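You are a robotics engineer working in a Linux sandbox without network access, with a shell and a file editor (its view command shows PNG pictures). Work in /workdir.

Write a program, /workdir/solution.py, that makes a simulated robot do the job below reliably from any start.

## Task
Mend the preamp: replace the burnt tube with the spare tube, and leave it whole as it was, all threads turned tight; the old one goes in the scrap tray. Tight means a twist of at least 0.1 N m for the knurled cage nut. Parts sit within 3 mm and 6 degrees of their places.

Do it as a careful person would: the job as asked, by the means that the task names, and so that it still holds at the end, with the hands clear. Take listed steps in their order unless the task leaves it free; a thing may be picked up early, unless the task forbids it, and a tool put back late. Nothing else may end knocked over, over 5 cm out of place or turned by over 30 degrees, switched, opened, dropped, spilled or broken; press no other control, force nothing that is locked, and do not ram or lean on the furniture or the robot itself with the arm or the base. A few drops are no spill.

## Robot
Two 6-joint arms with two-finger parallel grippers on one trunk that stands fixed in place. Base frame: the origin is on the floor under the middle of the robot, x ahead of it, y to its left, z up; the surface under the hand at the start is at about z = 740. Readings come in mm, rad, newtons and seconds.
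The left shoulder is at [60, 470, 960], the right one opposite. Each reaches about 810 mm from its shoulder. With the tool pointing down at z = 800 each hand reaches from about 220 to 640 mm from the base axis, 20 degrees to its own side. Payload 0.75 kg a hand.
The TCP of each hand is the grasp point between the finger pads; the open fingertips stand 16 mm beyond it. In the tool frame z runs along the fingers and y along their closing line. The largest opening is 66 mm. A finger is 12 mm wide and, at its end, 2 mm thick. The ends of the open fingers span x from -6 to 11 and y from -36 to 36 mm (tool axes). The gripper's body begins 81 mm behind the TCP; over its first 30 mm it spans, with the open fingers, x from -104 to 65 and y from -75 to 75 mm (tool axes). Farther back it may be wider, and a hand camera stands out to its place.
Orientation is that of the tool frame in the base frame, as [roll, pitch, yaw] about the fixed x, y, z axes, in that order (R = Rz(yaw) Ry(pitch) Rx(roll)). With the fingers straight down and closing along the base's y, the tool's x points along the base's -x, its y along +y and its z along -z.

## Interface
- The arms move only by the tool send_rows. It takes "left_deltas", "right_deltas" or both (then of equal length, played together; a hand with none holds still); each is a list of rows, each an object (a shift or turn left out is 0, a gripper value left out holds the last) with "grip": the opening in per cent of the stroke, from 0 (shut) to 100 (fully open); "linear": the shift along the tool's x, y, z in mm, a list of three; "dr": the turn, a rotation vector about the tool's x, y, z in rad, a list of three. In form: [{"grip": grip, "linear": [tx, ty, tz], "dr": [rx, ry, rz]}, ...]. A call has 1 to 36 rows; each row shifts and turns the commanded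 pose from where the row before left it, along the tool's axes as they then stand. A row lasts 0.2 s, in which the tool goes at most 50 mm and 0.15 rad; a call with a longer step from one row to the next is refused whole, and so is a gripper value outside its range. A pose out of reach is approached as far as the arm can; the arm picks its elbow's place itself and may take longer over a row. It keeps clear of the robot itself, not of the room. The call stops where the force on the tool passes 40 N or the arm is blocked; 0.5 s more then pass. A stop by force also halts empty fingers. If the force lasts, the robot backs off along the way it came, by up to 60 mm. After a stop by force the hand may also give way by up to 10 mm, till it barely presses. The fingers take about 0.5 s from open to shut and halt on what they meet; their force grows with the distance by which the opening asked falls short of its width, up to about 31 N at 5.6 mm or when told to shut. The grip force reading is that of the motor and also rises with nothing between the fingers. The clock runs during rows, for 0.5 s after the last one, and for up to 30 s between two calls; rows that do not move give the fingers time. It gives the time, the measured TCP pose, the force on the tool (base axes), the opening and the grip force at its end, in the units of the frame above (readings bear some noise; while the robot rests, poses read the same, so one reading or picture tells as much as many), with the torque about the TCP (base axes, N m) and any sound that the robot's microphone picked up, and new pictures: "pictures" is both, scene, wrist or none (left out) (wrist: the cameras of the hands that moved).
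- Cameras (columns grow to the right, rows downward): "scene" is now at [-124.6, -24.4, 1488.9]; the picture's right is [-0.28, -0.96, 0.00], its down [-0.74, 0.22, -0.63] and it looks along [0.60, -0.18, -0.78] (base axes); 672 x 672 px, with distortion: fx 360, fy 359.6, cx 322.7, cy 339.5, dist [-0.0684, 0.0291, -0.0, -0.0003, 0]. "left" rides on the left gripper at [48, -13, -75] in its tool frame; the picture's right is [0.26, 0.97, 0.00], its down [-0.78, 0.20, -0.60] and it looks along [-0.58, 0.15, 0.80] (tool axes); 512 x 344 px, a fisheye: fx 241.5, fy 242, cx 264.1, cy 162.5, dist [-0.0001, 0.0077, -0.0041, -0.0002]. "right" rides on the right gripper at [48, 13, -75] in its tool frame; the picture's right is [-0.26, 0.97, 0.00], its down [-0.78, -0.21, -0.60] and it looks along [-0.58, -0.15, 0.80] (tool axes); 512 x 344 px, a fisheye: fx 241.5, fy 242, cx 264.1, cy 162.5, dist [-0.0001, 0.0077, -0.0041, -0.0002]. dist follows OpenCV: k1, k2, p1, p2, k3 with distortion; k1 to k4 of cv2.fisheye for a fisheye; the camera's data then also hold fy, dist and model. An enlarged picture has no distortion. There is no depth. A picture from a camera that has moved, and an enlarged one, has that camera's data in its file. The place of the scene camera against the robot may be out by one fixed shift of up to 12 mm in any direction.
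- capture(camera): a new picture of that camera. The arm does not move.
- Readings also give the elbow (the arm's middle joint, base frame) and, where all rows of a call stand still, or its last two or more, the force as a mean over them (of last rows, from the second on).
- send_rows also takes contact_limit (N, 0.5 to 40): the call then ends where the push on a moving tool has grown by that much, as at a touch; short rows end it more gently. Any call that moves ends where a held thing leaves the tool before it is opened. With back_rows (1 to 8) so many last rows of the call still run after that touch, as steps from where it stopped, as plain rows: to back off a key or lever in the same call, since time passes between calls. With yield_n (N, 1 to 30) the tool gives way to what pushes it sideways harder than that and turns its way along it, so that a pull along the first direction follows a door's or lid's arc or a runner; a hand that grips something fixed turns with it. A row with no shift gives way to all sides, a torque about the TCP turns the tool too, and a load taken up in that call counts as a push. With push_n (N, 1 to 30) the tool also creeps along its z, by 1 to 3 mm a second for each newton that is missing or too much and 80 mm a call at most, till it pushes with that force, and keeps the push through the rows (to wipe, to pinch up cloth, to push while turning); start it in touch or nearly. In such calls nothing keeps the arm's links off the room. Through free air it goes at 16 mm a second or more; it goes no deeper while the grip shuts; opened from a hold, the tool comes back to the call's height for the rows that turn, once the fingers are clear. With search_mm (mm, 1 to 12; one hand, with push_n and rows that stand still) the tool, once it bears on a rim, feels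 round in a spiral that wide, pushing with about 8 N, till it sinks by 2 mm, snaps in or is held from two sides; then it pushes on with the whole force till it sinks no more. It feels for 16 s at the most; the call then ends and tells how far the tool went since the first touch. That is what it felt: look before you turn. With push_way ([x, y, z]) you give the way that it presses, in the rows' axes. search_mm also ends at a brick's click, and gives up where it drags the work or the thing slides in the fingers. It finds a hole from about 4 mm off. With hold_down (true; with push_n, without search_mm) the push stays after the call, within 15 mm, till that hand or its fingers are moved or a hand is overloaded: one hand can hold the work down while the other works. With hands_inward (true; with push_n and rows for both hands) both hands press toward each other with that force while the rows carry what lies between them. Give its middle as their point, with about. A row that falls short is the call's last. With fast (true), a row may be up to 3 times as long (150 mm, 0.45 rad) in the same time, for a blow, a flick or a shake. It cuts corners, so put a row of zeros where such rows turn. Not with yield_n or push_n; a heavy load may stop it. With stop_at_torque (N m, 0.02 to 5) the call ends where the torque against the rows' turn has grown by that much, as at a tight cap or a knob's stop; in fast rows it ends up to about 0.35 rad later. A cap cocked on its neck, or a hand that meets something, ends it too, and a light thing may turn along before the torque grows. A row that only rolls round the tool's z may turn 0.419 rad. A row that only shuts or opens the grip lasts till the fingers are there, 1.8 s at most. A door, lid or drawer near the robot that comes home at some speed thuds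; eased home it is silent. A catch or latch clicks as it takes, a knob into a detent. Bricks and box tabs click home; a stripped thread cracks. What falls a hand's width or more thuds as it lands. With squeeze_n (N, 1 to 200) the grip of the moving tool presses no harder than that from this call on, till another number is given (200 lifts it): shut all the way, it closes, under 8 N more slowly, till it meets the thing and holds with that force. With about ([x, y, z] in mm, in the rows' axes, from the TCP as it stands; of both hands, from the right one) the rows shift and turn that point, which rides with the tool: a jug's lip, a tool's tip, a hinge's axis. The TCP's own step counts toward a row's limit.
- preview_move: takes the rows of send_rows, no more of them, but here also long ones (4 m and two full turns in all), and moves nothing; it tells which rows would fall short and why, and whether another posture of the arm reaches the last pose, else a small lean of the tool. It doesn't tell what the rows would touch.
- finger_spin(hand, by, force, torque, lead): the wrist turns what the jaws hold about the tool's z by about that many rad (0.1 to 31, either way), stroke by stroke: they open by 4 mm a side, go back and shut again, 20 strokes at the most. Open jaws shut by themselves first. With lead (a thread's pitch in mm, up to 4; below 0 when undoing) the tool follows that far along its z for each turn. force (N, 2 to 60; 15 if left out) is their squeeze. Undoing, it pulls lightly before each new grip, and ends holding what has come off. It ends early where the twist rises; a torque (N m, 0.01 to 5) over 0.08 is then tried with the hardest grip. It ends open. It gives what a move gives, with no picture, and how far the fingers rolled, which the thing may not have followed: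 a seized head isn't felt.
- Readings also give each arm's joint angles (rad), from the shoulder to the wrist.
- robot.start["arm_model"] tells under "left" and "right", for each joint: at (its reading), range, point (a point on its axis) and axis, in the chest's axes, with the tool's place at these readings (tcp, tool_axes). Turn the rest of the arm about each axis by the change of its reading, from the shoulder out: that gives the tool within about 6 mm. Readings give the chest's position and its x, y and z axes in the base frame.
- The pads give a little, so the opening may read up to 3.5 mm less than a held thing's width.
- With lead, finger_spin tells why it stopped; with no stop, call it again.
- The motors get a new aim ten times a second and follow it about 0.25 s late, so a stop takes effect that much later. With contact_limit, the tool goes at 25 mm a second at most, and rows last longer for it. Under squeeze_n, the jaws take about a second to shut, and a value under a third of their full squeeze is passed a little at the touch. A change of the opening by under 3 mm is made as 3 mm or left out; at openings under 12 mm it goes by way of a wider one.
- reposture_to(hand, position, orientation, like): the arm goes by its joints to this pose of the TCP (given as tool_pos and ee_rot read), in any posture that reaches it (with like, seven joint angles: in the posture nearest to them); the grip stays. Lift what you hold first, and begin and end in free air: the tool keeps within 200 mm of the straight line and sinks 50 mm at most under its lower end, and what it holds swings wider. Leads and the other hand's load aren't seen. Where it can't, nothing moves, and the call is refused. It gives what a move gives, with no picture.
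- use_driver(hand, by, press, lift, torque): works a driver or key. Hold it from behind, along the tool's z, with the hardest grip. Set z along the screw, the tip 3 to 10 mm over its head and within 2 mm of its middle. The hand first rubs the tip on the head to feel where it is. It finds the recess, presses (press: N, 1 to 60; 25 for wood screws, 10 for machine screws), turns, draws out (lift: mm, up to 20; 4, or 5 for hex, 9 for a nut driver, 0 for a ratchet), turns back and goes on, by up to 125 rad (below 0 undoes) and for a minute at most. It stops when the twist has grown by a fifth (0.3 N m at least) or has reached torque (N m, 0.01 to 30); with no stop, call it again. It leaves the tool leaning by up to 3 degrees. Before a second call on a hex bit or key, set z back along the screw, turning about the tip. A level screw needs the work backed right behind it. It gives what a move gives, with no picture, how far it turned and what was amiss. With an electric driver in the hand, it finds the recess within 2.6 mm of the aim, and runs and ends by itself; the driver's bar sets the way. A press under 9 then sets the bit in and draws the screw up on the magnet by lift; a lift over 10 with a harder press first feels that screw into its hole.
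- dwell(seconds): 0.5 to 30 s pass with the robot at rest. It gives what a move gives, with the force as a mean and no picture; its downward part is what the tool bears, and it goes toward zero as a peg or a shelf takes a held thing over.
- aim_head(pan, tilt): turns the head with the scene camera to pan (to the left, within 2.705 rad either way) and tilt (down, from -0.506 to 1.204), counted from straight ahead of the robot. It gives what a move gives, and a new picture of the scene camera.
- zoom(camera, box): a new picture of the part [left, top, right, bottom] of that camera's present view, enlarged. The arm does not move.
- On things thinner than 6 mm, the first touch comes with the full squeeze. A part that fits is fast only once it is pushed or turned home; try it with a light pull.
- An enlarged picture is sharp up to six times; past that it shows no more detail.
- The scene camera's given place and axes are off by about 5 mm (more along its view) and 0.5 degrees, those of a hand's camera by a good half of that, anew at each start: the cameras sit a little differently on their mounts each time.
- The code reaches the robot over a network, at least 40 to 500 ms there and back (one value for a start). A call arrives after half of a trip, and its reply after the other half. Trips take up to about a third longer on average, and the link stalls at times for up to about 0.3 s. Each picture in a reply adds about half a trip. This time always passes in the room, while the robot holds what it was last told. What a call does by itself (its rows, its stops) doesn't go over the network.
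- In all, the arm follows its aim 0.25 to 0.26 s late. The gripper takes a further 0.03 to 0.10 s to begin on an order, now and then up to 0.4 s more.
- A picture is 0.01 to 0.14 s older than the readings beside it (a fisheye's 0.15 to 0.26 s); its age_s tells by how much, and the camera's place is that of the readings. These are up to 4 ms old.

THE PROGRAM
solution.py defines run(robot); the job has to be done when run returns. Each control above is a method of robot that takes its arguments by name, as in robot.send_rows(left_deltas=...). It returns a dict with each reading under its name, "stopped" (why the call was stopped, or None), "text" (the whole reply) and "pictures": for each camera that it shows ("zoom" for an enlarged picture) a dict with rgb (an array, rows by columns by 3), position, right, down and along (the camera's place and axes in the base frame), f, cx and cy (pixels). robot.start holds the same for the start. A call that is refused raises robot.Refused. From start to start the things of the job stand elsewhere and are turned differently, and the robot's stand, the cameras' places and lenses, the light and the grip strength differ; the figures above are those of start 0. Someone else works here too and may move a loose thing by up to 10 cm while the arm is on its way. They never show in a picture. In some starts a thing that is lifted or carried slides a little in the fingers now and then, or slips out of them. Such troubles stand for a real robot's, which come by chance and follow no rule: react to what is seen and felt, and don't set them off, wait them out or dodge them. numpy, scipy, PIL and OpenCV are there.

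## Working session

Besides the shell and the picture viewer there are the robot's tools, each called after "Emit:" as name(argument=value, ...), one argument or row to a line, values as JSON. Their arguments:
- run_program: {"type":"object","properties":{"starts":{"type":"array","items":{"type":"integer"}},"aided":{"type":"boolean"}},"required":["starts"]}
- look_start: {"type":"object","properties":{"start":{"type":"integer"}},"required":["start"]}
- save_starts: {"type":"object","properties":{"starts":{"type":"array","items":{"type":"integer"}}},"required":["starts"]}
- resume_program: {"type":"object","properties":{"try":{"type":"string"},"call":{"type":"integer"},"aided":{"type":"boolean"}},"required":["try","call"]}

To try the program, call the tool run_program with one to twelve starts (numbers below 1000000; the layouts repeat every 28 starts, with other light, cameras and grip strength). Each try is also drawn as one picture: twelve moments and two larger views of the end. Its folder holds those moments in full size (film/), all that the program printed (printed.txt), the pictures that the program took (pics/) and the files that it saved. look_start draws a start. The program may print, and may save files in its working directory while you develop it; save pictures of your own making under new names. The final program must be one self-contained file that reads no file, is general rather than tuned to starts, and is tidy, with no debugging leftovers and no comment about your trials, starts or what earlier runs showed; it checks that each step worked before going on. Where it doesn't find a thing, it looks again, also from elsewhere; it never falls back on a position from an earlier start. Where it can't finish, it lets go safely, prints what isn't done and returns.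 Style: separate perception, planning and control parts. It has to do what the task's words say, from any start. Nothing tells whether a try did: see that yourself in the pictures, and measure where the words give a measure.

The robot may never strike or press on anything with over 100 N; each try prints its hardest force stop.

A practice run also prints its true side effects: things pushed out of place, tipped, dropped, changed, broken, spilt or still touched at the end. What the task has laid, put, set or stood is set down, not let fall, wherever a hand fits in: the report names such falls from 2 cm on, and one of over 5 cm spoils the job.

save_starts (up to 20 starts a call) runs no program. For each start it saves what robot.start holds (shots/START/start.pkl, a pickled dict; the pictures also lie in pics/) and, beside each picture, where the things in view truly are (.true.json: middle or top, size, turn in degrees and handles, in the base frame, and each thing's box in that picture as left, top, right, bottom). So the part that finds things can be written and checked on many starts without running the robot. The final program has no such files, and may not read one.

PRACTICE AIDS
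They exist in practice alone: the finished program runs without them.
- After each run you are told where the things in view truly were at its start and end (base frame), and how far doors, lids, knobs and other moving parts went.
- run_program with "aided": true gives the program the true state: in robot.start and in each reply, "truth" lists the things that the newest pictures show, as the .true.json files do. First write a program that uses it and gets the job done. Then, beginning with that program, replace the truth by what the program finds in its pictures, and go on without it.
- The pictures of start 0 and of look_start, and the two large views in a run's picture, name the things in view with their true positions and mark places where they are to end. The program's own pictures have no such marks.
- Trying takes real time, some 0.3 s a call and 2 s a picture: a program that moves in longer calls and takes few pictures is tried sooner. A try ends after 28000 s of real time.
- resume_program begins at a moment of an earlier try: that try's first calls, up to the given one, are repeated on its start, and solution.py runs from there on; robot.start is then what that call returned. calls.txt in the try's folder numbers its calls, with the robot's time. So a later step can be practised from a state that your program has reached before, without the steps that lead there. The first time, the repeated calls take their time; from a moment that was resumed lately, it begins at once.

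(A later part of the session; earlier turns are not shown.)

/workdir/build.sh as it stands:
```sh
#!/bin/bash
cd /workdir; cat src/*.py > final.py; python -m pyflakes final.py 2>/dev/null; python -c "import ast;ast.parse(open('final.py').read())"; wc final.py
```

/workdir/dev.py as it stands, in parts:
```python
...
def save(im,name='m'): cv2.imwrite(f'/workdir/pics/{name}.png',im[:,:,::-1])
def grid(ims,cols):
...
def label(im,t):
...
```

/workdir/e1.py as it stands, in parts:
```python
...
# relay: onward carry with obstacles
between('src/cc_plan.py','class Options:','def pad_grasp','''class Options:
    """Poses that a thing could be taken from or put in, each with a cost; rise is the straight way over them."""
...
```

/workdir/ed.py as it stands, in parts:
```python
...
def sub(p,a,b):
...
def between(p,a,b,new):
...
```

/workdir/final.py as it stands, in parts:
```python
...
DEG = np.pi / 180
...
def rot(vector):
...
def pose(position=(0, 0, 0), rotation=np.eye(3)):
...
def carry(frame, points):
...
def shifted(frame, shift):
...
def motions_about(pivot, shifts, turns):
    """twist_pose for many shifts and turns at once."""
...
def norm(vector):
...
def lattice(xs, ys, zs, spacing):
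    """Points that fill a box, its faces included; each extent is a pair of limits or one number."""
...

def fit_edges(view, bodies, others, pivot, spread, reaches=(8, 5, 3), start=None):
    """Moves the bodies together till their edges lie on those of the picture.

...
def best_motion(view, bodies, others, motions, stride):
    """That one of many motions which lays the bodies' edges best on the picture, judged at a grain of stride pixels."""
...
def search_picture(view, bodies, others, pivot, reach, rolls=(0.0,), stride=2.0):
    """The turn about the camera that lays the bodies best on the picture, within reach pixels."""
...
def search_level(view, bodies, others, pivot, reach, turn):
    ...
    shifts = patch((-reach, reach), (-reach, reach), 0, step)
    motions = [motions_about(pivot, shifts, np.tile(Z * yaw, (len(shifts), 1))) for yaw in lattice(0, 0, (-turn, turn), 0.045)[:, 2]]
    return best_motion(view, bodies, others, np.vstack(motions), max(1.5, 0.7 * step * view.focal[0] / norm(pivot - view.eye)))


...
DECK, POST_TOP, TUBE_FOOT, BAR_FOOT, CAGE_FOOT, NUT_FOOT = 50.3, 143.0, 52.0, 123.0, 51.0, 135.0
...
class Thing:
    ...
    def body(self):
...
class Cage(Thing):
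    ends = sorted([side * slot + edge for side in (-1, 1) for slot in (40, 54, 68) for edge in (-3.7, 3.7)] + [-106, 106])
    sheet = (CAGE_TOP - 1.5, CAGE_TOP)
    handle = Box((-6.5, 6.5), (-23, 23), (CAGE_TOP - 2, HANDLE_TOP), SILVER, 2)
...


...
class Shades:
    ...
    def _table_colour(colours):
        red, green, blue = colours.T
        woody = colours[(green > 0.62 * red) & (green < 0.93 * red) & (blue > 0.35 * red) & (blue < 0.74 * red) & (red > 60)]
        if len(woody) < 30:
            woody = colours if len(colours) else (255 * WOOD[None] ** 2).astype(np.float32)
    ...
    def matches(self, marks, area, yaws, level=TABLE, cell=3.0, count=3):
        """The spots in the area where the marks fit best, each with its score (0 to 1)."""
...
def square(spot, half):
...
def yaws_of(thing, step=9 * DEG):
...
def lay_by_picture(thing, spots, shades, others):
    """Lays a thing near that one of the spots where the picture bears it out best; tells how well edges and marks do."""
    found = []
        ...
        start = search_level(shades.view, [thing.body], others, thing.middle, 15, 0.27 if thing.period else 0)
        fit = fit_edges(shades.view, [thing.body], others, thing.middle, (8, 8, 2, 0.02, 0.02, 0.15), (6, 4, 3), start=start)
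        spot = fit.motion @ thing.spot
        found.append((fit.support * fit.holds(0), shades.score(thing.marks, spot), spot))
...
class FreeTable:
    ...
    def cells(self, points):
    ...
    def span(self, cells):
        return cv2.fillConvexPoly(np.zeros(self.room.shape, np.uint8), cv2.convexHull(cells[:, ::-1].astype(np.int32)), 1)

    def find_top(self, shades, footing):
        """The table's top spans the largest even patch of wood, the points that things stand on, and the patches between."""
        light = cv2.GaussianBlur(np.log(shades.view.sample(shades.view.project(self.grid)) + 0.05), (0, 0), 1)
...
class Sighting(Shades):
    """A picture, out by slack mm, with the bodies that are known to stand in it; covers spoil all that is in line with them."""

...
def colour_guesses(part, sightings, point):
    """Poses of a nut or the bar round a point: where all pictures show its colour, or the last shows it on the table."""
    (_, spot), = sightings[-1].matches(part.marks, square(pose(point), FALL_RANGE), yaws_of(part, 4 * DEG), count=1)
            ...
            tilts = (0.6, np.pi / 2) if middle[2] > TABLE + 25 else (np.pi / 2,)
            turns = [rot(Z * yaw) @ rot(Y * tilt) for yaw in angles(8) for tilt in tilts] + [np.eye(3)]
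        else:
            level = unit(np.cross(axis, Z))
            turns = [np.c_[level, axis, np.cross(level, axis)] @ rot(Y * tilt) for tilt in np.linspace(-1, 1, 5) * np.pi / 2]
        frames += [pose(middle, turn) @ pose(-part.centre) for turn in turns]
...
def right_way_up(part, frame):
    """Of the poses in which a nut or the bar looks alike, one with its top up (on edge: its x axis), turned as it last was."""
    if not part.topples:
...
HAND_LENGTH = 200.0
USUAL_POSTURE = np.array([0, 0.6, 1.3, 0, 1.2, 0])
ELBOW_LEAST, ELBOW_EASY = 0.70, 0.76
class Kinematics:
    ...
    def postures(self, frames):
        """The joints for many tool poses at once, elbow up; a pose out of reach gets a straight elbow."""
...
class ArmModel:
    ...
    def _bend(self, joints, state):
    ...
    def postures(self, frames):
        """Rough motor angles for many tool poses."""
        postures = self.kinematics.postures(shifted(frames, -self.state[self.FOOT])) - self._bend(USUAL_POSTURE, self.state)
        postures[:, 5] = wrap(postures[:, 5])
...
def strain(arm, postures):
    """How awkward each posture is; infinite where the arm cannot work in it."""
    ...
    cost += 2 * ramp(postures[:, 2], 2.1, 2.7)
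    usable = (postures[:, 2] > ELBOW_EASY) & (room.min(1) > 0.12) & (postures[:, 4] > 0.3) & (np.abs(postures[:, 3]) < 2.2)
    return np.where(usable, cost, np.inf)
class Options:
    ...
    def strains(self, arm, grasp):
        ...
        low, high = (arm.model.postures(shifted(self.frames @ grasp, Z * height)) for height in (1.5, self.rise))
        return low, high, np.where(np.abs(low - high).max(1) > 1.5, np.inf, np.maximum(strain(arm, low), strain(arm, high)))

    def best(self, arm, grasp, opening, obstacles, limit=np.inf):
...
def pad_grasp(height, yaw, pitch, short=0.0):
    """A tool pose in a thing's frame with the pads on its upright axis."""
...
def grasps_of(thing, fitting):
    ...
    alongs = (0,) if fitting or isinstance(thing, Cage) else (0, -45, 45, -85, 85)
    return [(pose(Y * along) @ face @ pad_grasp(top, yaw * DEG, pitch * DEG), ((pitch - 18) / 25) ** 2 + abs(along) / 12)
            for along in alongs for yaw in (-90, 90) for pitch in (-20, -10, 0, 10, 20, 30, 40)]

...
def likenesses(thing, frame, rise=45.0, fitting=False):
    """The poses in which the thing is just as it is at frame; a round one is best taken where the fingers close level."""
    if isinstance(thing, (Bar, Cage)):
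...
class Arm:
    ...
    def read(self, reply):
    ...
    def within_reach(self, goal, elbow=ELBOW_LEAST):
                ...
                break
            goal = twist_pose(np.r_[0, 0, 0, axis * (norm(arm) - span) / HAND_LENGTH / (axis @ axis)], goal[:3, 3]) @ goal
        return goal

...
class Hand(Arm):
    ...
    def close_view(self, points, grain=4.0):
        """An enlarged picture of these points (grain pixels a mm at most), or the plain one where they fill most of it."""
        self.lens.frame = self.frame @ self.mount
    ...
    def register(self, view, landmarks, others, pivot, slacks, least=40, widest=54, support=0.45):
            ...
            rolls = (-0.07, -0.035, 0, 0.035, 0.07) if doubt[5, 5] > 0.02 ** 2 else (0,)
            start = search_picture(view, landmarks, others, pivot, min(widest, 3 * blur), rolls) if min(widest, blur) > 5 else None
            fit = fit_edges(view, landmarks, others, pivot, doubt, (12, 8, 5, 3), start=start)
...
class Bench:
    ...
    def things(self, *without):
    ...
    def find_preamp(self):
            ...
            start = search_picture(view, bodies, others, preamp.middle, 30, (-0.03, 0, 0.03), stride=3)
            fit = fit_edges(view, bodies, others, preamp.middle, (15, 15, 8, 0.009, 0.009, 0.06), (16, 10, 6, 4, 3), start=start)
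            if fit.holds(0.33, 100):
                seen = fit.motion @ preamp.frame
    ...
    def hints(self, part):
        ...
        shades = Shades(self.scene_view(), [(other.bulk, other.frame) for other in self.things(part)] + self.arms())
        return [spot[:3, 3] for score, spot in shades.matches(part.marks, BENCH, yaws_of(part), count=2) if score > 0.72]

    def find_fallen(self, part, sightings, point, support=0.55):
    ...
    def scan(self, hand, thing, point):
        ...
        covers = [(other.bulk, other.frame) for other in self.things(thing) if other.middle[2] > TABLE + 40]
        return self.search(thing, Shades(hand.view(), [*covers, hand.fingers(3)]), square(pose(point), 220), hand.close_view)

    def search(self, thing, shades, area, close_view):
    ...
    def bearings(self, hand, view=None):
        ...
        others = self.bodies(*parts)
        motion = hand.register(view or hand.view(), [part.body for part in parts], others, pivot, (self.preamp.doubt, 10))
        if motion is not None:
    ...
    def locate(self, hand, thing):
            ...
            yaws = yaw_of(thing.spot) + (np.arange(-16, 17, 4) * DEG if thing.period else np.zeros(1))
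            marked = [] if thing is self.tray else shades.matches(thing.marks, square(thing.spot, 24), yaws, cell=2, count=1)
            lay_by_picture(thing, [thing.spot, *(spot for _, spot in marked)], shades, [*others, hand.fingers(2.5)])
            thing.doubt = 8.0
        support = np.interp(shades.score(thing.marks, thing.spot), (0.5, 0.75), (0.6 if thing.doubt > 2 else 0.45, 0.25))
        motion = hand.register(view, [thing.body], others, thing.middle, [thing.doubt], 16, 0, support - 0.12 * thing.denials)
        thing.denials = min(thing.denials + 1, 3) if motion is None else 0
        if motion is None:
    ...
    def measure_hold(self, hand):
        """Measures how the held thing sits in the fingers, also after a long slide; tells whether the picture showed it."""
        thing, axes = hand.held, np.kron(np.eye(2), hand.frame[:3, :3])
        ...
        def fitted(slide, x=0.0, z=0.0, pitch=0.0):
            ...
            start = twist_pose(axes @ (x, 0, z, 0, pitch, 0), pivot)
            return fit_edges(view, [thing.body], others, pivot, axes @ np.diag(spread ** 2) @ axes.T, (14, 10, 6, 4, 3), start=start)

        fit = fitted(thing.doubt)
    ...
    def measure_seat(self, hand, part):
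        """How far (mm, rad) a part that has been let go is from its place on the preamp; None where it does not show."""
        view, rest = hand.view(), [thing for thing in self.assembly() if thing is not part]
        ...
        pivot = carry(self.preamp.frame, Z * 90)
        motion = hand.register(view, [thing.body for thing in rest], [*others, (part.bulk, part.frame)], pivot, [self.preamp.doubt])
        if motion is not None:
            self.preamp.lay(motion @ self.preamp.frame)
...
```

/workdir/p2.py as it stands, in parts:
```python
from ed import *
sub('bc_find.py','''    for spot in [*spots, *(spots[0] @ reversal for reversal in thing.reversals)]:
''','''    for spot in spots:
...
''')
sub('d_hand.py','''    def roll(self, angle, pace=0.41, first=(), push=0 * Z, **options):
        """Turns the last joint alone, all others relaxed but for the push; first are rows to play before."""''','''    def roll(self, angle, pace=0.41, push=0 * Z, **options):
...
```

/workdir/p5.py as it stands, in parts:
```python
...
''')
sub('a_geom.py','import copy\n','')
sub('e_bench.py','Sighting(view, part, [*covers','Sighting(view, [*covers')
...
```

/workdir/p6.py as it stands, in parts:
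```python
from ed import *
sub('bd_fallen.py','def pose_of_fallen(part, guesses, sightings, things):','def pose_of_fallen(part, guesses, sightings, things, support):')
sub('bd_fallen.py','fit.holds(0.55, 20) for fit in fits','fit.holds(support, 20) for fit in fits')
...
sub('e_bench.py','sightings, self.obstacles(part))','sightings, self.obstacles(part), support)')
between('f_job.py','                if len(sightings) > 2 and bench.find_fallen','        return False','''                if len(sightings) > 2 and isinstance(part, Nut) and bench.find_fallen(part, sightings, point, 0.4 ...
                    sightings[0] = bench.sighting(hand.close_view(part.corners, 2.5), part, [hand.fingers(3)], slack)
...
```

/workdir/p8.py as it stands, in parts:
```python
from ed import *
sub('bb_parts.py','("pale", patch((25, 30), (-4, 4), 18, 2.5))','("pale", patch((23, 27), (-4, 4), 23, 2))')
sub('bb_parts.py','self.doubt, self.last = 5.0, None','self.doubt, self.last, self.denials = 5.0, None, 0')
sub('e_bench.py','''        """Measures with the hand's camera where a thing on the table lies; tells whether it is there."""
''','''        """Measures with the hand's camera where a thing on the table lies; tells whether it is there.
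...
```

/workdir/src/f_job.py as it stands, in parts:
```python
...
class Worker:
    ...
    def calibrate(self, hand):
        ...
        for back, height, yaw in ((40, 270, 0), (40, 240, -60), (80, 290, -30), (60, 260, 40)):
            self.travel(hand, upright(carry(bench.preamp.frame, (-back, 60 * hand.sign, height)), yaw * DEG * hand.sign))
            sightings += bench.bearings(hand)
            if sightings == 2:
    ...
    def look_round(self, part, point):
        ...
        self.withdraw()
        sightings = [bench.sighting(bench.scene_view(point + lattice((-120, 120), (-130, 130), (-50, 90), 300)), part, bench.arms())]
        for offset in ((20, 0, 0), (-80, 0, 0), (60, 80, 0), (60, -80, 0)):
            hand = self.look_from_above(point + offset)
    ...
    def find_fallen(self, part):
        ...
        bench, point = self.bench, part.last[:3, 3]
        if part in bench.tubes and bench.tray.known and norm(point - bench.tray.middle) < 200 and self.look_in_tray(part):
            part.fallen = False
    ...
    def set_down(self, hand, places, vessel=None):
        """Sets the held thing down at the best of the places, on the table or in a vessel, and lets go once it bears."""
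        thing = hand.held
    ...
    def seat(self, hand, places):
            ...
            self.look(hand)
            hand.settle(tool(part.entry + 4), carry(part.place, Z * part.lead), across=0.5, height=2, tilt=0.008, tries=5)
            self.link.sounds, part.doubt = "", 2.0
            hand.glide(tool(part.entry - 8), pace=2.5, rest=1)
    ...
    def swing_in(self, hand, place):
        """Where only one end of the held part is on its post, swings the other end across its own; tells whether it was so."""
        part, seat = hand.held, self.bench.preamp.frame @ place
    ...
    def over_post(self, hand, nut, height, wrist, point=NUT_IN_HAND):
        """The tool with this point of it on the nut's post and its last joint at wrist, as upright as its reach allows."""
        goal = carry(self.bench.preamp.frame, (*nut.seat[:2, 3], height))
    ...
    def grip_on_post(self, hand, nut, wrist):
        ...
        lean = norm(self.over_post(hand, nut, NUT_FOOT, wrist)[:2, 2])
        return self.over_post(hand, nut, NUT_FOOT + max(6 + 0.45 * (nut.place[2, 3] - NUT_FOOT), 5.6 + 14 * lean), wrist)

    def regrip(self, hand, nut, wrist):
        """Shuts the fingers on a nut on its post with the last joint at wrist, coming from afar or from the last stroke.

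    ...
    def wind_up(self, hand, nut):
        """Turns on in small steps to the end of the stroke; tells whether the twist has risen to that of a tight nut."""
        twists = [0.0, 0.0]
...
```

```bash
cd /workdir && ./build.sh && cp final.py before_wrap.py && cp -r src src_v8 && cat > wrap.py <<'EOF'
from ed import *
W=[
('ba_vision.py','''    motions = [motions_about(pivot, shifts, np.tile(Z * yaw, (len(shifts), 1))) for yaw in lattice(0, 0, (-turn, turn), 0.045)[:, 2]]
''','''    motions = [motions_about(pivot, shifts, np.tile(Z * yaw, (len(shifts), 1)))
               for yaw in lattice(0, 0, (-turn, turn), 0.045)[:, 2]]
'''),
('ba_vision.py','''    return best_motion(view, bodies, others, np.vstack(motions), max(1.5, 0.7 * step * view.focal[0] / norm(pivot - view.eye)))''',
'''    return best_motion(view, bodies, others, np.vstack(motions),
                       max(1.5, 0.7 * step * view.focal[0] / norm(pivot - view.eye)))'''),
('bb_parts.py','''for edge in (-3.7, 3.7)] + [-106, 106])''','''for edge in (-3.7, 3.7)]
                  + [-106, 106])'''),
('bc_find.py','''(green < 0.93 * red) & (blue > 0.35 * red)''','''(green < 0.93 * red)
                        & (blue > 0.35 * red)'''),
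('bc_find.py','''Lays a thing near that one of the spots where the picture bears it out best; tells how well edges and marks do.''','''Lays a thing near the spot where the picture bears it out best; tells how well edges and marks do.'''),
('bc_find.py','''thing.middle, (8, 8, 2, 0.02, 0.02, 0.15), (6, 4, 3), start=start)''','''thing.middle, (8, 8, 2, 0.02, 0.02, 0.15), (6, 4, 3),
                        start=start)'''),
('bc_find.py','''np.uint8), cv2.convexHull(cells[:, ::-1].astype(np.int32)), 1)''','''np.uint8),
                                  cv2.convexHull(cells[:, ::-1].astype(np.int32)), 1)'''),
('bc_find.py','''The table's top spans the largest even patch of wood, the points that things stand on, and the patches between.''','''The table's top spans the largest even patch of wood, the points that things stand on, and all between.'''),
('bd_fallen.py','''A picture, out by slack mm, with the bodies that are known to stand in it; covers spoil all that is in line with them.''','''A picture, out by slack mm, with the bodies known to stand in it; covers spoil all that is in line with them.'''),
('bd_fallen.py','''Poses of a nut or the bar round a point: where all pictures show its colour, or the last shows it on the table.''','''Poses of a nut or the bar round a point: where all pictures show its colour, or the last one on the table.'''),
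('bd_fallen.py','''@ rot(Y * tilt) for tilt in np.linspace(-1, 1, 5) * np.pi / 2]''','''@ rot(Y * tilt)
                     for tilt in np.linspace(-1, 1, 5) * np.pi / 2]'''),
('bd_fallen.py','''Of the poses in which a nut or the bar looks alike, one with its top up (on edge: its x axis), turned as it last was.''','''Of a nut's or the bar's like poses, one with its top up (on edge: its x axis), turned as it last was.'''),
('c_kin.py','''        postures = self.kinematics.postures(shifted(frames, -self.state[self.FOOT])) - self._bend(USUAL_POSTURE, self.state)''','''        postures = (self.kinematics.postures(shifted(frames, -self.state[self.FOOT]))
                    - self._bend(USUAL_POSTURE, self.state))'''),
('cc_plan.py','''    usable = (postures[:, 2] > ELBOW_EASY) & (room.min(1) > 0.12) & (postures[:, 4] > 0.3) & (np.abs(postures[:, 3]) < 2.2)''','''    usable = ((postures[:, 2] > ELBOW_EASY) & (room.min(1) > 0.12)
              & (postures[:, 4] > 0.3) & (np.abs(postures[:, 3]) < 2.2))'''),
('cc_plan.py','''> 1.5, np.inf, np.maximum(strain(arm, low), strain(arm, high)))''','''> 1.5, np.inf,
                                   np.maximum(strain(arm, low), strain(arm, high)))'''),
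('cc_plan.py','''pad_grasp(top, yaw * DEG, pitch * DEG), ((pitch - 18) / 25) ** 2''','''pad_grasp(top, yaw * DEG, pitch * DEG),
             ((pitch - 18) / 25) ** 2'''),
('cc_plan.py','''The poses in which the thing is just as it is at frame; a round one is best taken where the fingers close level.''','''The poses in which the thing is just as it is at frame; a round one is best taken with the fingers level.'''),
('d_hand.py','''/ HAND_LENGTH / (axis @ axis)], goal[:3, 3]) @ goal''','''/ HAND_LENGTH / (axis @ axis)],
                              goal[:3, 3]) @ goal'''),
('d_hand.py','''An enlarged picture of these points (grain pixels a mm at most), or the plain one where they fill most of it.''','''An enlarged picture of these points (grain pixels a mm at most), or the plain one where they fill it.'''),
('d_hand.py','''            start = search_picture(view, landmarks, others, pivot, min(widest, 3 * blur), rolls) if min(widest, blur) > 5 else None''','''            start = (search_picture(view, landmarks, others, pivot, min(widest, 3 * blur), rolls)
                     if min(widest, blur) > 5 else None)'''),
('e_bench.py','''(15, 15, 8, 0.009, 0.009, 0.06), (16, 10, 6, 4, 3), start=start)''','''(15, 15, 8, 0.009, 0.009, 0.06), (16, 10, 6, 4, 3),
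                            start=start)'''),
('e_bench.py','''yaws_of(part), count=2) if score > 0.72]''','''yaws_of(part), count=2)
                if score > 0.72]'''),
('e_bench.py','''[*covers, hand.fingers(3)]), square(pose(point), 220), hand.close_view)''','''[*covers, hand.fingers(3)]), square(pose(point), 220),
                           hand.close_view)'''),
('e_bench.py','''others, pivot, (self.preamp.doubt, 10))''','''others, pivot,
                               (self.preamp.doubt, 10))'''),
('e_bench.py','''            marked = [] if thing is self.tray else shades.matches(thing.marks, square(thing.spot, 24), yaws, cell=2, count=1)''','''            marked = ([] if thing is self.tray
                      else shades.matches(thing.marks, square(thing.spot, 24), yaws, cell=2, count=1))'''),
('e_bench.py','''(0.5, 0.75), (0.6 if thing.doubt''','''(0.5, 0.75),
                            (0.6 if thing.doubt'''),
('e_bench.py','''[thing.doubt], 16, 0, support - 0.12''','''[thing.doubt], 16, 0,
                               support - 0.12'''),
('e_bench.py','''Measures how the held thing sits in the fingers, also after a long slide; tells whether the picture showed it.''','''Measures how the held thing sits in the fingers, also after a long slide; tells whether that showed.'''),
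('e_bench.py','''@ axes.T, (14, 10, 6, 4, 3), start=start)''','''@ axes.T,
                             (14, 10, 6, 4, 3), start=start)'''),
('e_bench.py','''How far (mm, rad) a part that has been let go is from its place on the preamp; None where it does not show.''','''How far (mm, rad) a part that has been let go is from its seat; None where it does not show.'''),
('e_bench.py','''(part.bulk, part.frame)], pivot, [self.preamp.doubt])''','''(part.bulk, part.frame)], pivot,
                               [self.preamp.doubt])'''),
('f_job.py','''(-back, 60 * hand.sign, height)), yaw * DEG * hand.sign))''','''(-back, 60 * hand.sign, height)),
                                      yaw * DEG * hand.sign))'''),
('f_job.py','''(-50, 90), 300)), part, bench.arms())]''','''(-50, 90), 300)),
                                    part, bench.arms())]'''),
('f_job.py','''        if part in bench.tubes and bench.tray.known and norm(point - bench.tray.middle) < 200 and self.look_in_tray(part):''','''        if (part in bench.tubes and bench.tray.known and norm(point - bench.tray.middle) < 200
                and self.look_in_tray(part)):'''),
('f_job.py','''Sets the held thing down at the best of the places, on the table or in a vessel, and lets go once it bears.''','''Sets the held thing down at the best place, on the table or in a vessel, and lets go once it bears.'''),
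('f_job.py','''carry(part.place, Z * part.lead), across=0.5,''','''carry(part.place, Z * part.lead),
                        across=0.5,'''),
('f_job.py','''Where only one end of the held part is on its post, swings the other end across its own; tells whether it was so.''','''Where just one end of the held part is on its post, swings the other across its own; tells whether it did.'''),
('f_job.py','''The tool with this point of it on the nut's post and its last joint at wrist, as upright as its reach allows.''','''The tool with this point of it on the nut's post and its last joint at wrist, as upright as it can be.'''),
('f_job.py','''- NUT_FOOT), 5.6 + 14 * lean), wrist)''','''- NUT_FOOT), 5.6 + 14 * lean),
                              wrist)'''),
('f_job.py','''Shuts the fingers on a nut on its post with the last joint at wrist, coming from afar or from the last stroke.''','''Shuts the fingers on a nut on its post with the last joint at wrist, from afar or after a stroke.'''),
('f_job.py','''Turns on in small steps to the end of the stroke; tells whether the twist has risen to that of a tight nut.''','''Turns on in small steps to the end of the stroke; tells whether the twist is that of a tight nut.'''),
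]
for f,a,b in W: sub(f,a,b)
EOF
python wrap.py && ./build.sh && awk 'length > 120 {print FILENAME":"FNR": "$0}' src/*.py; python - <<'EOF'
import ast
def strip(p):
    t=ast.parse(open(p).read())
    for n in ast.walk(t):
        if isinstance(n,(ast.FunctionDef,ast.ClassDef,ast.Module)) and n.body and isinstance(n.body[0],ast.Expr) and isinstance(getattr(n.body[0],'value',None),ast.Constant):
            n.body[0].value.value=''
    return ast.dump(t)
print(strip('/workdir/final.py')==strip('/workdir/before_wrap.py'))
EOF
head -40 final.py; grep -n "^# [A-Z]" final.py
```

```text
  2752  16118 136264 final.py
  2779  16091 136817 final.py
True
import itertools

import cv2
import numpy as np
from scipy.ndimage import map_coordinates
from scipy.spatial import ConvexHull
from scipy.spatial.transform import Rotation


class Setback(Exception):
    """A step did not work."""


# ======================================================================
# Geometry helpers (mm, rad; poses are 4x4 matrices)
# ======================================================================

X, Y, Z = np.eye(3)
DEG = np.pi / 180
DOWN = np.diag([-1.0, 1.0, -1.0])


def rot(vector):
    return Rotation.from_rotvec(np.array(vector, float)).as_matrix()


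def rotvec(matrix):
    return Rotation.from_matrix(matrix).as_rotvec()


def from_axes(axes):
    """The exact rotation nearest to three axes that are given in rounded figures."""
    return Rotation.from_matrix(np.array(axes, float).T).as_matrix()


def pose(position=(0, 0, 0), rotation=np.eye(3)):
    result = np.eye(4)
    result[:3, :3] = rotation
    result[:3, 3] = position
    return result
15:# Geometry helpers (mm, rad; poses are 4x4 matrices)
120:# Perception: cameras, solid models and edge fitting
510:# Perception: models of the things
760:# Perception: finding things by their colours
932:# Perception: a part that has fallen and may lie in any way
1058:# Planning: arm kinematics
1220:# Planning: clearance, grasps, places and routes
1513:# Control: one arm with its gripper and camera
1873:# Perception: what is known of the bench, and the looks that keep it true
2139:# Control: the moves that the job is made of
2644:# Control: the job, step by step
```

```bash
cd /workdir && git --version >/dev/null 2>&1; python -m pyflakes --version; mv src/e_bench.py src/be_bench.py && python - <<'EOF'
from ed import *
sub('a_geom.py','import itertools\n','''"""Mends the preamp: nuts, cage and clamp bar off, burnt tube into the scrap tray, spare in, all back and tight.

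Perception fits solid models of the things to the edges in the pictures. Planning picks grasps, places and routes
that keep clear of all known things. Control moves the soft arms by what the cameras show, and picks each step from
where the parts are, so that it goes on after a setback.
"""
import itertools
''')
EOF
./build.sh; grep -n -B3 -A3 "^# [A-Z]" final.py | grep -A1 -B5 "^[0-9]*:# " | head -120; python - <<'EOF'
import symtable, builtins, importlib.util
src=open('/workdir/final.py').read()
spec=importlib.util.spec_from_file_location('f','/workdir/final.py'); m=importlib.util.module_from_spec(spec); spec.loader.exec_module(m)
def walk(t):
    for s in t.get_symbols():
        if s.is_global() and s.is_referenced() and not hasattr(m,s.get_name()) and not hasattr(builtins,s.get_name()): print('undefined',t.get_name(),s.get_name())
    for c in t.get_children(): walk(c)
walk(symtable.symtable(src,'f','exec'))
import re
for name in set(re.findall(r'^\s*(?:def|class) (\w+)',src,re.M))|set(n for n in vars(m) if n.isupper()):
    if len(re.findall(r'\b'+name+r'\b',src))<2: print('unused',name)
print('open(' in src, 'truth' in src)
EOF
```

```text
  2785  16166 137222 final.py
18-
19-
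20-# ======================================================================
21:# Geometry helpers (mm, rad; poses are 4x4 matrices)
22-# ======================================================================
--
24-X, Y, Z = np.eye(3)
--
123-
124-
125-# ======================================================================
126:# Perception: cameras, solid models and edge fitting
127-# ======================================================================
--
129-
--
513-
514-
515-# ======================================================================
516:# Perception: models of the things
517-# ======================================================================
--
519-WOOD, BLACK, TEAL, GREY = tone(225, 180, 125), tone(40, 37, 40), tone(50, 75, 85), tone(88, 82, 76)
--
763-
764-
765-# ======================================================================
766:# Perception: finding things by their colours
767-# ======================================================================
--
769-BENCH = (120.0, 860.0), (-480.0, 820.0)
--
935-
936-
937-# ======================================================================
938:# Perception: a part that has fallen and may lie in any way
939-# ======================================================================
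--
941-FALL_RANGE, VOXEL = 170.0, 4.0
--
1062-
1063-
1064-# ======================================================================
1065:# Perception: what is known of the bench, and the looks that keep it true
1066-# ======================================================================
--
1068-LIKELY = 0.82
--
1327-        return self.tubes[int(np.argmin(mottles))] if least < 0.6 * second else None
1328-
1329-# ======================================================================
1330:# Planning: arm kinematics
1331-# ======================================================================
--
1333-JOINTS = [0, 1, 3, 4, 5, 6]
--
1489-
1490-
1491-# ======================================================================
1492:# Planning: clearance, grasps, places and routes
1493-# ======================================================================
--
1495-PAD = np.array([2.5, 0, 8.0])
--
1782-        raise Setback(f"the {arm.side} hand has no free way to {goal[:3, 3].round()}")
1783-    return best[1]
1784-# ======================================================================
1785:# Control: one arm with its gripper and camera
1786-# ======================================================================
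--
1788-STROKE = 66.0
--
2142-
2143-
2144-# ======================================================================
2145:# Control: the moves that the job is made of
2146-# ======================================================================
--
2148-WRIST_END, NUT_IN_HAND, AWKWARD = 2.8, np.array([0.7, 0, 11.0]), 3.5
--
2647-
2648-
2649-# ======================================================================
2650:# Control: the job, step by step
2651-# ======================================================================
unused __add__
False False
python3.13: No module named pyflakes
```

```bash
cd /workdir && cat > build.sh <<'EOF'
#!/bin/bash
cd /workdir; python - <<'PY'
import glob, ast
text = "\n\n\n".join(open(p).read().strip("\n") for p in sorted(glob.glob("src/*.py"))) + "\n"
ast.parse(text); open("final.py", "w").write(text)
PY
wc final.py
EOF
./build.sh && cp solution.py solution_dev.py && cp final.py solution.py && cat dev.py | head -20
```

```text
  2787  16166 137224 final.py
import copy, glob, json, pickle, os, sys
for f in sorted(glob.glob('/workdir/src/*.py')):
    exec(compile(open(f).read(), f, 'exec'))
np.set_printoptions(precision=2,suppress=True,linewidth=170)
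def load(png):
    d=json.load(open(png[:-4]+'.json')); d['rgb']=cv2.imread(png)[:,:,::-1].copy(); return View(d)
def overlay(view,bodies,others=(),scale=2,backdrop=None,img=None,col=(0,255,0)):
    im=cv2.resize(view.rgb,None,fx=scale,fy=scale,interpolation=cv2.INTER_CUBIC) if img is None else img
    p=visible_edges(view,bodies,others)[0]
    for u in view.project(p):
        cv2.circle(im,tuple(np.round(((u+.5)*scale-.5)*16).astype(int)),14,col,-1,cv2.LINE_AA,4)
    return im
def save(im,name='m'): cv2.imwrite(f'/workdir/pics/{name}.png',im[:,:,::-1])
def grid(ims,cols):
    h=max(i.shape[0] for i in ims);w=max(i.shape[1] for i in ims);rows=-(-len(ims)//cols)
    M=np.zeros((h*rows,w*cols,3),np.uint8)
    for k,i in enumerate(ims): M[k//cols*h:k//cols*h+i.shape[0],k%cols*w:k%cols*w+i.shape[1]]=i
    return M
def label(im,t):
    cv2.putText(im,t,(4,14),cv2.FONT_HERSHEY_SIMPLEX,.5,(0,0,0),3,cv2.LINE_AA);cv2.putText(im,t,(4,14),cv2.FONT_HERSHEY_SIMPLEX,.5,(255,255,0),1,cv2.LINE_AA); return im
```

Emit:
run_program(
  starts=[196,199,202,205],
)

```text
start 196: the program ran to its end; ended at 1174 s after 705 calls; force stops 0; side effects: none; picture: runs/049_start196/film.png
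truly, at the start (base frame, mm): clamp bar middle [357.0, -40.0, 868.0], turned -90.0 degrees; tube cage middle [357.0, -40.0, 841.0], turned -90.0 degrees; left tube middle [357.0, 7.0, 830.0], turned -90.0 degrees; spare tube middle [206.0, 57.0, 754.0], turned 8.0 degrees; right tube middle [357.0, -87.0, 830.0], turned -90.0 degrees; knurled cage nut middle [357.0, 48.0, 881.0], turned -90.0 degrees; knurled cage nut middle [357.0, -128.0, 881.0], turned -90.0 degrees; burnt tube middle [357.0, -40.0, 830.0], turned -90.0 degrees; scrap tray top [463.0, -255.0, 744.0], turned -96.0 degrees; tube preamp middle [395.0, -40.0, 811.0], turned -90.0 degrees; tube stand middle [429.0, 227.0, 749.0], turned -117.0 degrees; preamp leaflet middle [670.0, 56.0, 873.0], turned -102.0 degrees; scrap tray middle [463.0, -255.0, 753.0], turned -96.0 degrees
truly, at the end (base frame, mm): clamp bar middle [357.0, -40.0, 868.0], turned -90.0 degrees; tube cage middle [356.0, -40.0, 841.0], turned -91.0 degrees; left tube middle [357.0, 7.0, 830.0], turned -90.0 degrees; spare tube middle [357.0, -40.0, 830.0], turned -169.0 degrees; right tube middle [356.0, -87.0, 830.0], turned -90.0 degrees; knurled cage nut middle [357.0, 48.0, 881.0], turned -27.0 degrees; knurled cage nut middle [356.0, -128.0, 881.0], turned -44.0 degrees; burnt tube middle [468.0, -251.0, 758.0], turned -10.0 degrees; scrap tray top [463.0, -255.0, 744.0], turned -96.0 degrees; purple t-shirt middle [392.0, 634.0, 766.0], its own corners (two of the hem, then the upper outer ends) [[410.0, 626.0, 741.0], [376.0, 685.0, 741.0], [354.0, 721.0, 745.0], [458.0, 561.0, 741.0]], the middle of its top edge [392.0, 749.0, 741.0], 24% lying open
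The preamp is mended.

start 199: the program ran to its end; ended at 1282 s after 732 calls; force stops 0; side effects: none; picture: runs/049_start199/film.png
truly, at the start (base frame, mm): clamp bar middle [457.0, 60.0, 868.0], turned -90.0 degrees; tube cage middle [457.0, 60.0, 841.0], turned -90.0 degrees; left tube middle [457.0, 107.0, 830.0], turned -90.0 degrees; spare tube middle [347.0, 64.0, 754.0], turned -9.0 degrees; right tube middle [457.0, 13.0, 830.0], turned -90.0 degrees; knurled cage nut middle [457.0, 148.0, 881.0], turned -90.0 degrees; knurled cage nut middle [457.0, -28.0, 881.0], turned -90.0 degrees; burnt tube middle [457.0, 60.0, 830.0], turned -90.0 degrees; scrap tray top [424.0, -205.0, 744.0], turned -52.0 degrees; tube stand middle [298.0, 246.0, 749.0], turned -87.0 degrees; tube preamp middle [495.0, 60.0, 811.0], turned -90.0 degrees; scrap tray middle [424.0, -205.0, 753.0], turned -52.0 degrees
truly, at the end (base frame, mm): clamp bar middle [456.0, 60.0, 868.0], turned -90.0 degrees; tube cage middle [457.0, 59.0, 841.0], turned -91.0 degrees; left tube middle [457.0, 107.0, 830.0], turned -90.0 degrees; spare tube middle [456.0, 60.0, 830.0], turned 154.0 degrees; right tube middle [456.0, 13.0, 830.0], turned -90.0 degrees; knurled cage nut middle [457.0, 148.0, 881.0], turned -41.0 degrees; knurled cage nut middle [456.0, -28.0, 881.0], turned 0.0 degrees; burnt tube middle [427.0, -206.0, 758.0], turned -139.0 degrees; scrap tray top [424.0, -205.0, 744.0], turned -52.0 degrees; purple t-shirt middle [492.0, 734.0, 766.0], its own corners (two of the hem, then the upper outer ends) [[510.0, 727.0, 741.0], [475.0, 785.0, 741.0], [454.0, 821.0, 745.0], [558.0, 661.0, 741.0]], the middle of its top edge [491.0,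 849.0, 741.0], 24% lying open
The preamp is mended.

start 202: the program ran to its end; ended at 1080 s after 710 calls; force stops 0; side effects: none; picture: runs/049_start202/film.png
truly, at the start (base frame, mm): clamp bar middle [457.0, -40.0, 868.0], turned -90.0 degrees; tube cage middle [457.0, -40.0, 841.0], turned -90.0 degrees; left tube middle [457.0, 7.0, 830.0], turned -90.0 degrees; spare tube middle [301.0, -60.0, 754.0], turned -73.0 degrees; right tube middle [457.0, -87.0, 830.0], turned -90.0 degrees; knurled cage nut middle [457.0, 48.0, 881.0], turned -90.0 degrees; knurled cage nut middle [457.0, -128.0, 881.0], turned -90.0 degrees; burnt tube middle [457.0, -40.0, 830.0], turned -90.0 degrees; scrap tray top [430.0, -237.0, 744.0], turned -85.0 degrees; scrap tray middle [430.0, -237.0, 753.0], turned -85.0 degrees; tube preamp middle [495.0, -40.0, 811.0], turned -90.0 degrees; tube stand middle [430.0, 232.0, 749.0], turned -105.0 degrees
truly, at the end (base frame, mm): clamp bar middle [456.0, -41.0, 868.0], turned -90.0 degrees; tube cage middle [456.0, -41.0, 841.0], turned -90.0 degrees; left tube middle [456.0, 6.0, 830.0], turned -90.0 degrees; spare tube middle [456.0, -41.0, 830.0], turned 146.0 degrees; right tube middle [456.0, -88.0, 830.0], turned -90.0 degrees; knurled cage nut middle [457.0, 47.0, 881.0], turned -100.0 degrees; knurled cage nut middle [456.0, -129.0, 881.0], turned -19.0 degrees; burnt tube middle [433.0, -225.0, 758.0], turned 11.0 degrees; scrap tray top [430.0, -237.0, 744.0], turned -85.0 degrees; purple t-shirt middle [492.0, 634.0, 766.0], its own corners (two of the hem, then the upper outer ends) [[510.0, 626.0, 741.0], [476.0, 685.0, 741.0], [454.0, 721.0, 745.0], [558.0, 561.0, 741.0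]], the middle of its top edge [492.0, 749.0, 741.0], 24% lying open
The preamp is mended.

start 205: the program ran to its end; ended at 1384 s after 808 calls; force stops 1, the hardest at 40 N; side effects: none; picture: runs/049_start205/film.png
truly, at the start (base frame, mm): clamp bar middle [457.0, 110.0, 868.0], turned -90.0 degrees; tube cage middle [457.0, 110.0, 841.0], turned -90.0 degrees; left tube middle [457.0, 157.0, 830.0], turned -90.0 degrees; spare tube middle [351.0, 93.0, 754.0], turned -54.0 degrees; right tube middle [457.0, 63.0, 830.0], turned -90.0 degrees; knurled cage nut middle [457.0, 198.0, 881.0], turned -90.0 degrees; knurled cage nut middle [457.0, 22.0, 881.0], turned -90.0 degrees; burnt tube middle [457.0, 110.0, 830.0], turned -90.0 degrees; scrap tray top [401.0, -108.0, 744.0], turned -129.0 degrees; tube stand middle [330.0, 312.0, 749.0], turned -103.0 degrees; tube preamp middle [495.0, 110.0, 811.0], turned -90.0 degrees; scrap tray middle [401.0, -108.0, 753.0], turned -129.0 degrees
truly, at the end (base frame, mm): clamp bar middle [453.0, 112.0, 868.0], turned -92.0 degrees; tube cage middle [452.0, 112.0, 841.0], turned -92.0 degrees; left tube middle [455.0, 159.0, 830.0], turned -92.0 degrees; spare tube middle [453.0, 112.0, 830.0], turned 153.0 degrees; right tube middle [451.0, 65.0, 830.0], turned -92.0 degrees; knurled cage nut middle [457.0, 200.0, 881.0], turned -9.0 degrees; knurled cage nut middle [449.0, 24.0, 881.0], turned -9.0 degrees; burnt tube middle [403.0, -110.0, 758.0], turned -174.0 degrees; scrap tray top [401.0, -108.0, 744.0], turned -129.0 degrees; tube stand middle [330.0, 312.0, 749.0], turned -103.0 degrees
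Setback while trying to screw the right nut tight: the fingers do not get round the right nut.
Setback while trying to screw the right nut tight: the right nut is not between the fingers.
The preamp is mended.
```

View /workdir/runs/049_start205/film.png

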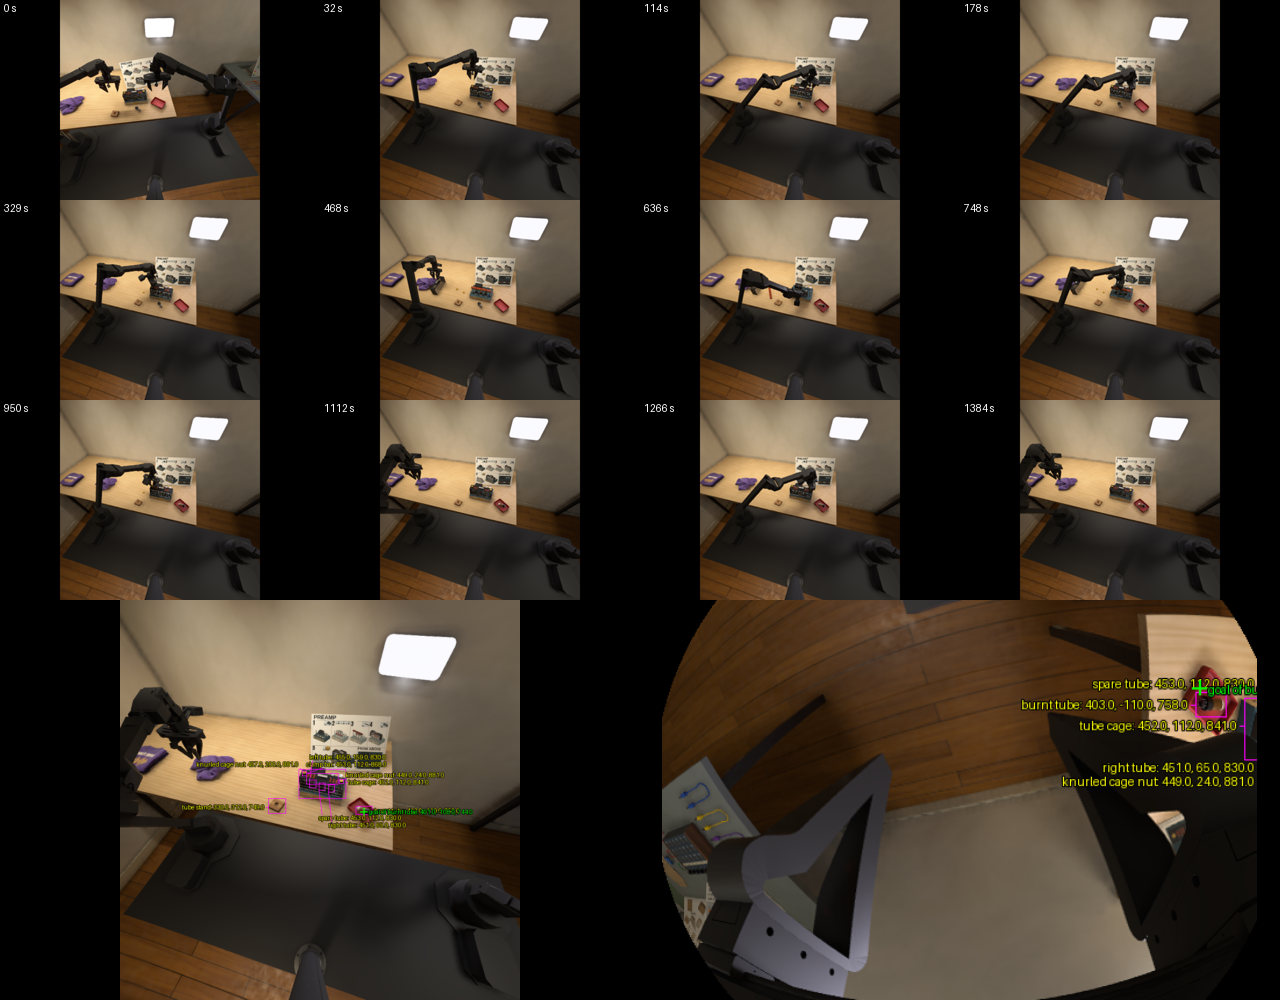

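```bash
cd /workdir && ls runs/049_start205 && cat runs/049_start205/printed.txt && grep -n -i "stop\|force" runs/049_start205/calls.txt | grep -v "stop_at_torque" | head; head -5 runs/049_start205/calls.txt | cut -c1-250
```

```text
calls.txt
film
film.png
pics
printed.txt
solution.py
Setback while trying to screw the right nut tight: the fingers do not get round the right nut.
Setback while trying to screw the right nut tight: the right nut is not between the fingers.
The preamp is mended.
1 0.2 s capture
2 0.7 s capture
3 4.2 s send_rows
4 8.8 s send_rows
5 10.4 s aim_head
```

```bash
cd /workdir && awk '$2>960 && $2<1190 {printf "%s:%s:%s ", $1,$2,substr($4,1,4)}' runs/049_start205/calls.txt; echo; ls runs/049_start205/pics | grep png | awk -F_ '$1>560' | tr '\n' ' '; ls runs/049_start205/pics | wc -l
```

```text
553:960.5:send 554:961.8:send 555:963.1:send 556:964.5:send 557:969.0:send 558:970.5:send 559:972.1:send 560:976.0:send 561:977.1:send 562:978.4:dwel 563:978.8:capt 564:981.1:send 565:982.4:send 566:983.6:send 567:985.1:send 568:988.4:send 569:989.8:send 570:991.2:send 571:992.7:send 572:994.1:send 573:995.6:send 574:997.1:send 575:998.6:send 576:1000.1:send 577:1001.6:send 578:1003.1:send 579:1004.5:send 580:1006.0:send 581:1007.5:send 582:1009.0:send 583:1010.4:send 584:1012.1:send 585:1013.7:send 586:1014.8:send 587:1016.1:dwel 588:1016.5:capt 589:1018.9:send 590:1020.2:send 591:1021.7:send 592:1023.2:send 593:1024.9:send 594:1026.5:send 595:1027.8:dwel 596:1028.2:capt 597:1028.8:capt 598:1030.6:send 599:1036.5:send 600:1037.9:dwel 601:1038.2:zoom 602:1039.9:send 603:1041.2:dwel 604:1041.6:zoom 605:1043.8:send 606:1045.3:send 607:1047.6:send 608:1048.9:dwel 609:1049.3:zoom 610:1054.6:send 611:1056.0:dwel 612:1056.3:zoom 613:1056.9:capt 614:1058.6:send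 615:1060.0:dwel 616:1060.3:zoom 617:1060.9:capt 618:1062.4:send 619:1063.8:send 620:1065.0:send 621:1066.3:send 622:1067.5:send 623:1068.7:send 624:1070.0:send 625:1072.3:send 626:1073.8:send 627:1076.7:send 628:1081.7:send 629:1083.2:send 630:1084.6:send 631:1086.1:send 632:1087.1:send 633:1088.7:send 634:1090.3:send 635:1094.2:send 636:1096.0:send 637:1097.3:dwel 638:1097.6:capt 639:1099.5:send 640:1100.8:send 641:1102.1:dwel 642:1102.5:capt 643:1104.9:send 644:1110.8:send 645:1112.1:aim_ 646:1113.7:dwel 647:1114.0:capt 648:1115.0:zoom 649:1116.4:send 650:1121.8:send 651:1123.2:dwel 652:1123.5:capt 653:1125.4:send 654:1126.7:dwel 655:1127.1:capt 656:1129.0:send 657:1130.4:send 658:1131.6:send 659:1132.9:send 660:1134.1:send 661:1135.4:send 662:1136.6:send 663:1137.9:send 664:1139.2:send 665:1140.7:send 666:1146.3:send 667:1147.8:send 668:1149.4:send 669:1153.3:send 670:1154.3:send 671:1155.6:dwel 672:1155.9:capt 673:1158.5:send 674:1160.0:send 675:1164.7:send 676:1166.1:send 677:1167.8:send 678:1171.8:send 679:1173.0:send 680:1174.3:dwel 681:1174.6:capt 682:1176.9:send 683:1178.1:send 684:1179.4:send 685:1180.7:send 686:1182.0:send 687:1183.2:send 688:1184.4:send 689:1185.6:send 690:1187.0:send 691:1188.2:send 692:1189.5:send 
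570_left.png 580_left.png 589_left.png 603_left.png 614_left.png 640_left.png 648_left.png 649_scene.png 653_zoom.png 656_zoom.png 661_zoom.png 664_zoom.png 665_left.png 668_zoom.png 669_left.png 691_left.png 695_left.png 698_scene.png 700_scene.png 701_zoom.png 705_left.png 708_left.png 725_left.png 735_left.png 750_scene.png 752_scene.png 753_zoom.png 757_left.png 760_left.png 781_left.png 801_left.png 811_left.png 841_left.png 854_left.png 863_left.png 292
```

```bash
cd /workdir && python - <<'EOF'
from dev import *
d='runs/049_start205/pics/'
ims=[]
for n in ['664_zoom','665_left','668_zoom','669_left','691_left','695_left','705_left','708_left','725_left','735_left','757_left','760_left']:
    im=cv2.imread(d+n+'.png')[:,:,::-1].copy(); s=344/im.shape[0]; im=cv2.resize(im,None,fx=s,fy=s)[:,:512]; ims.append(label(im.copy(),n))
save(grid(ims,3),'m')
EOF
```

```text
(no output)
```

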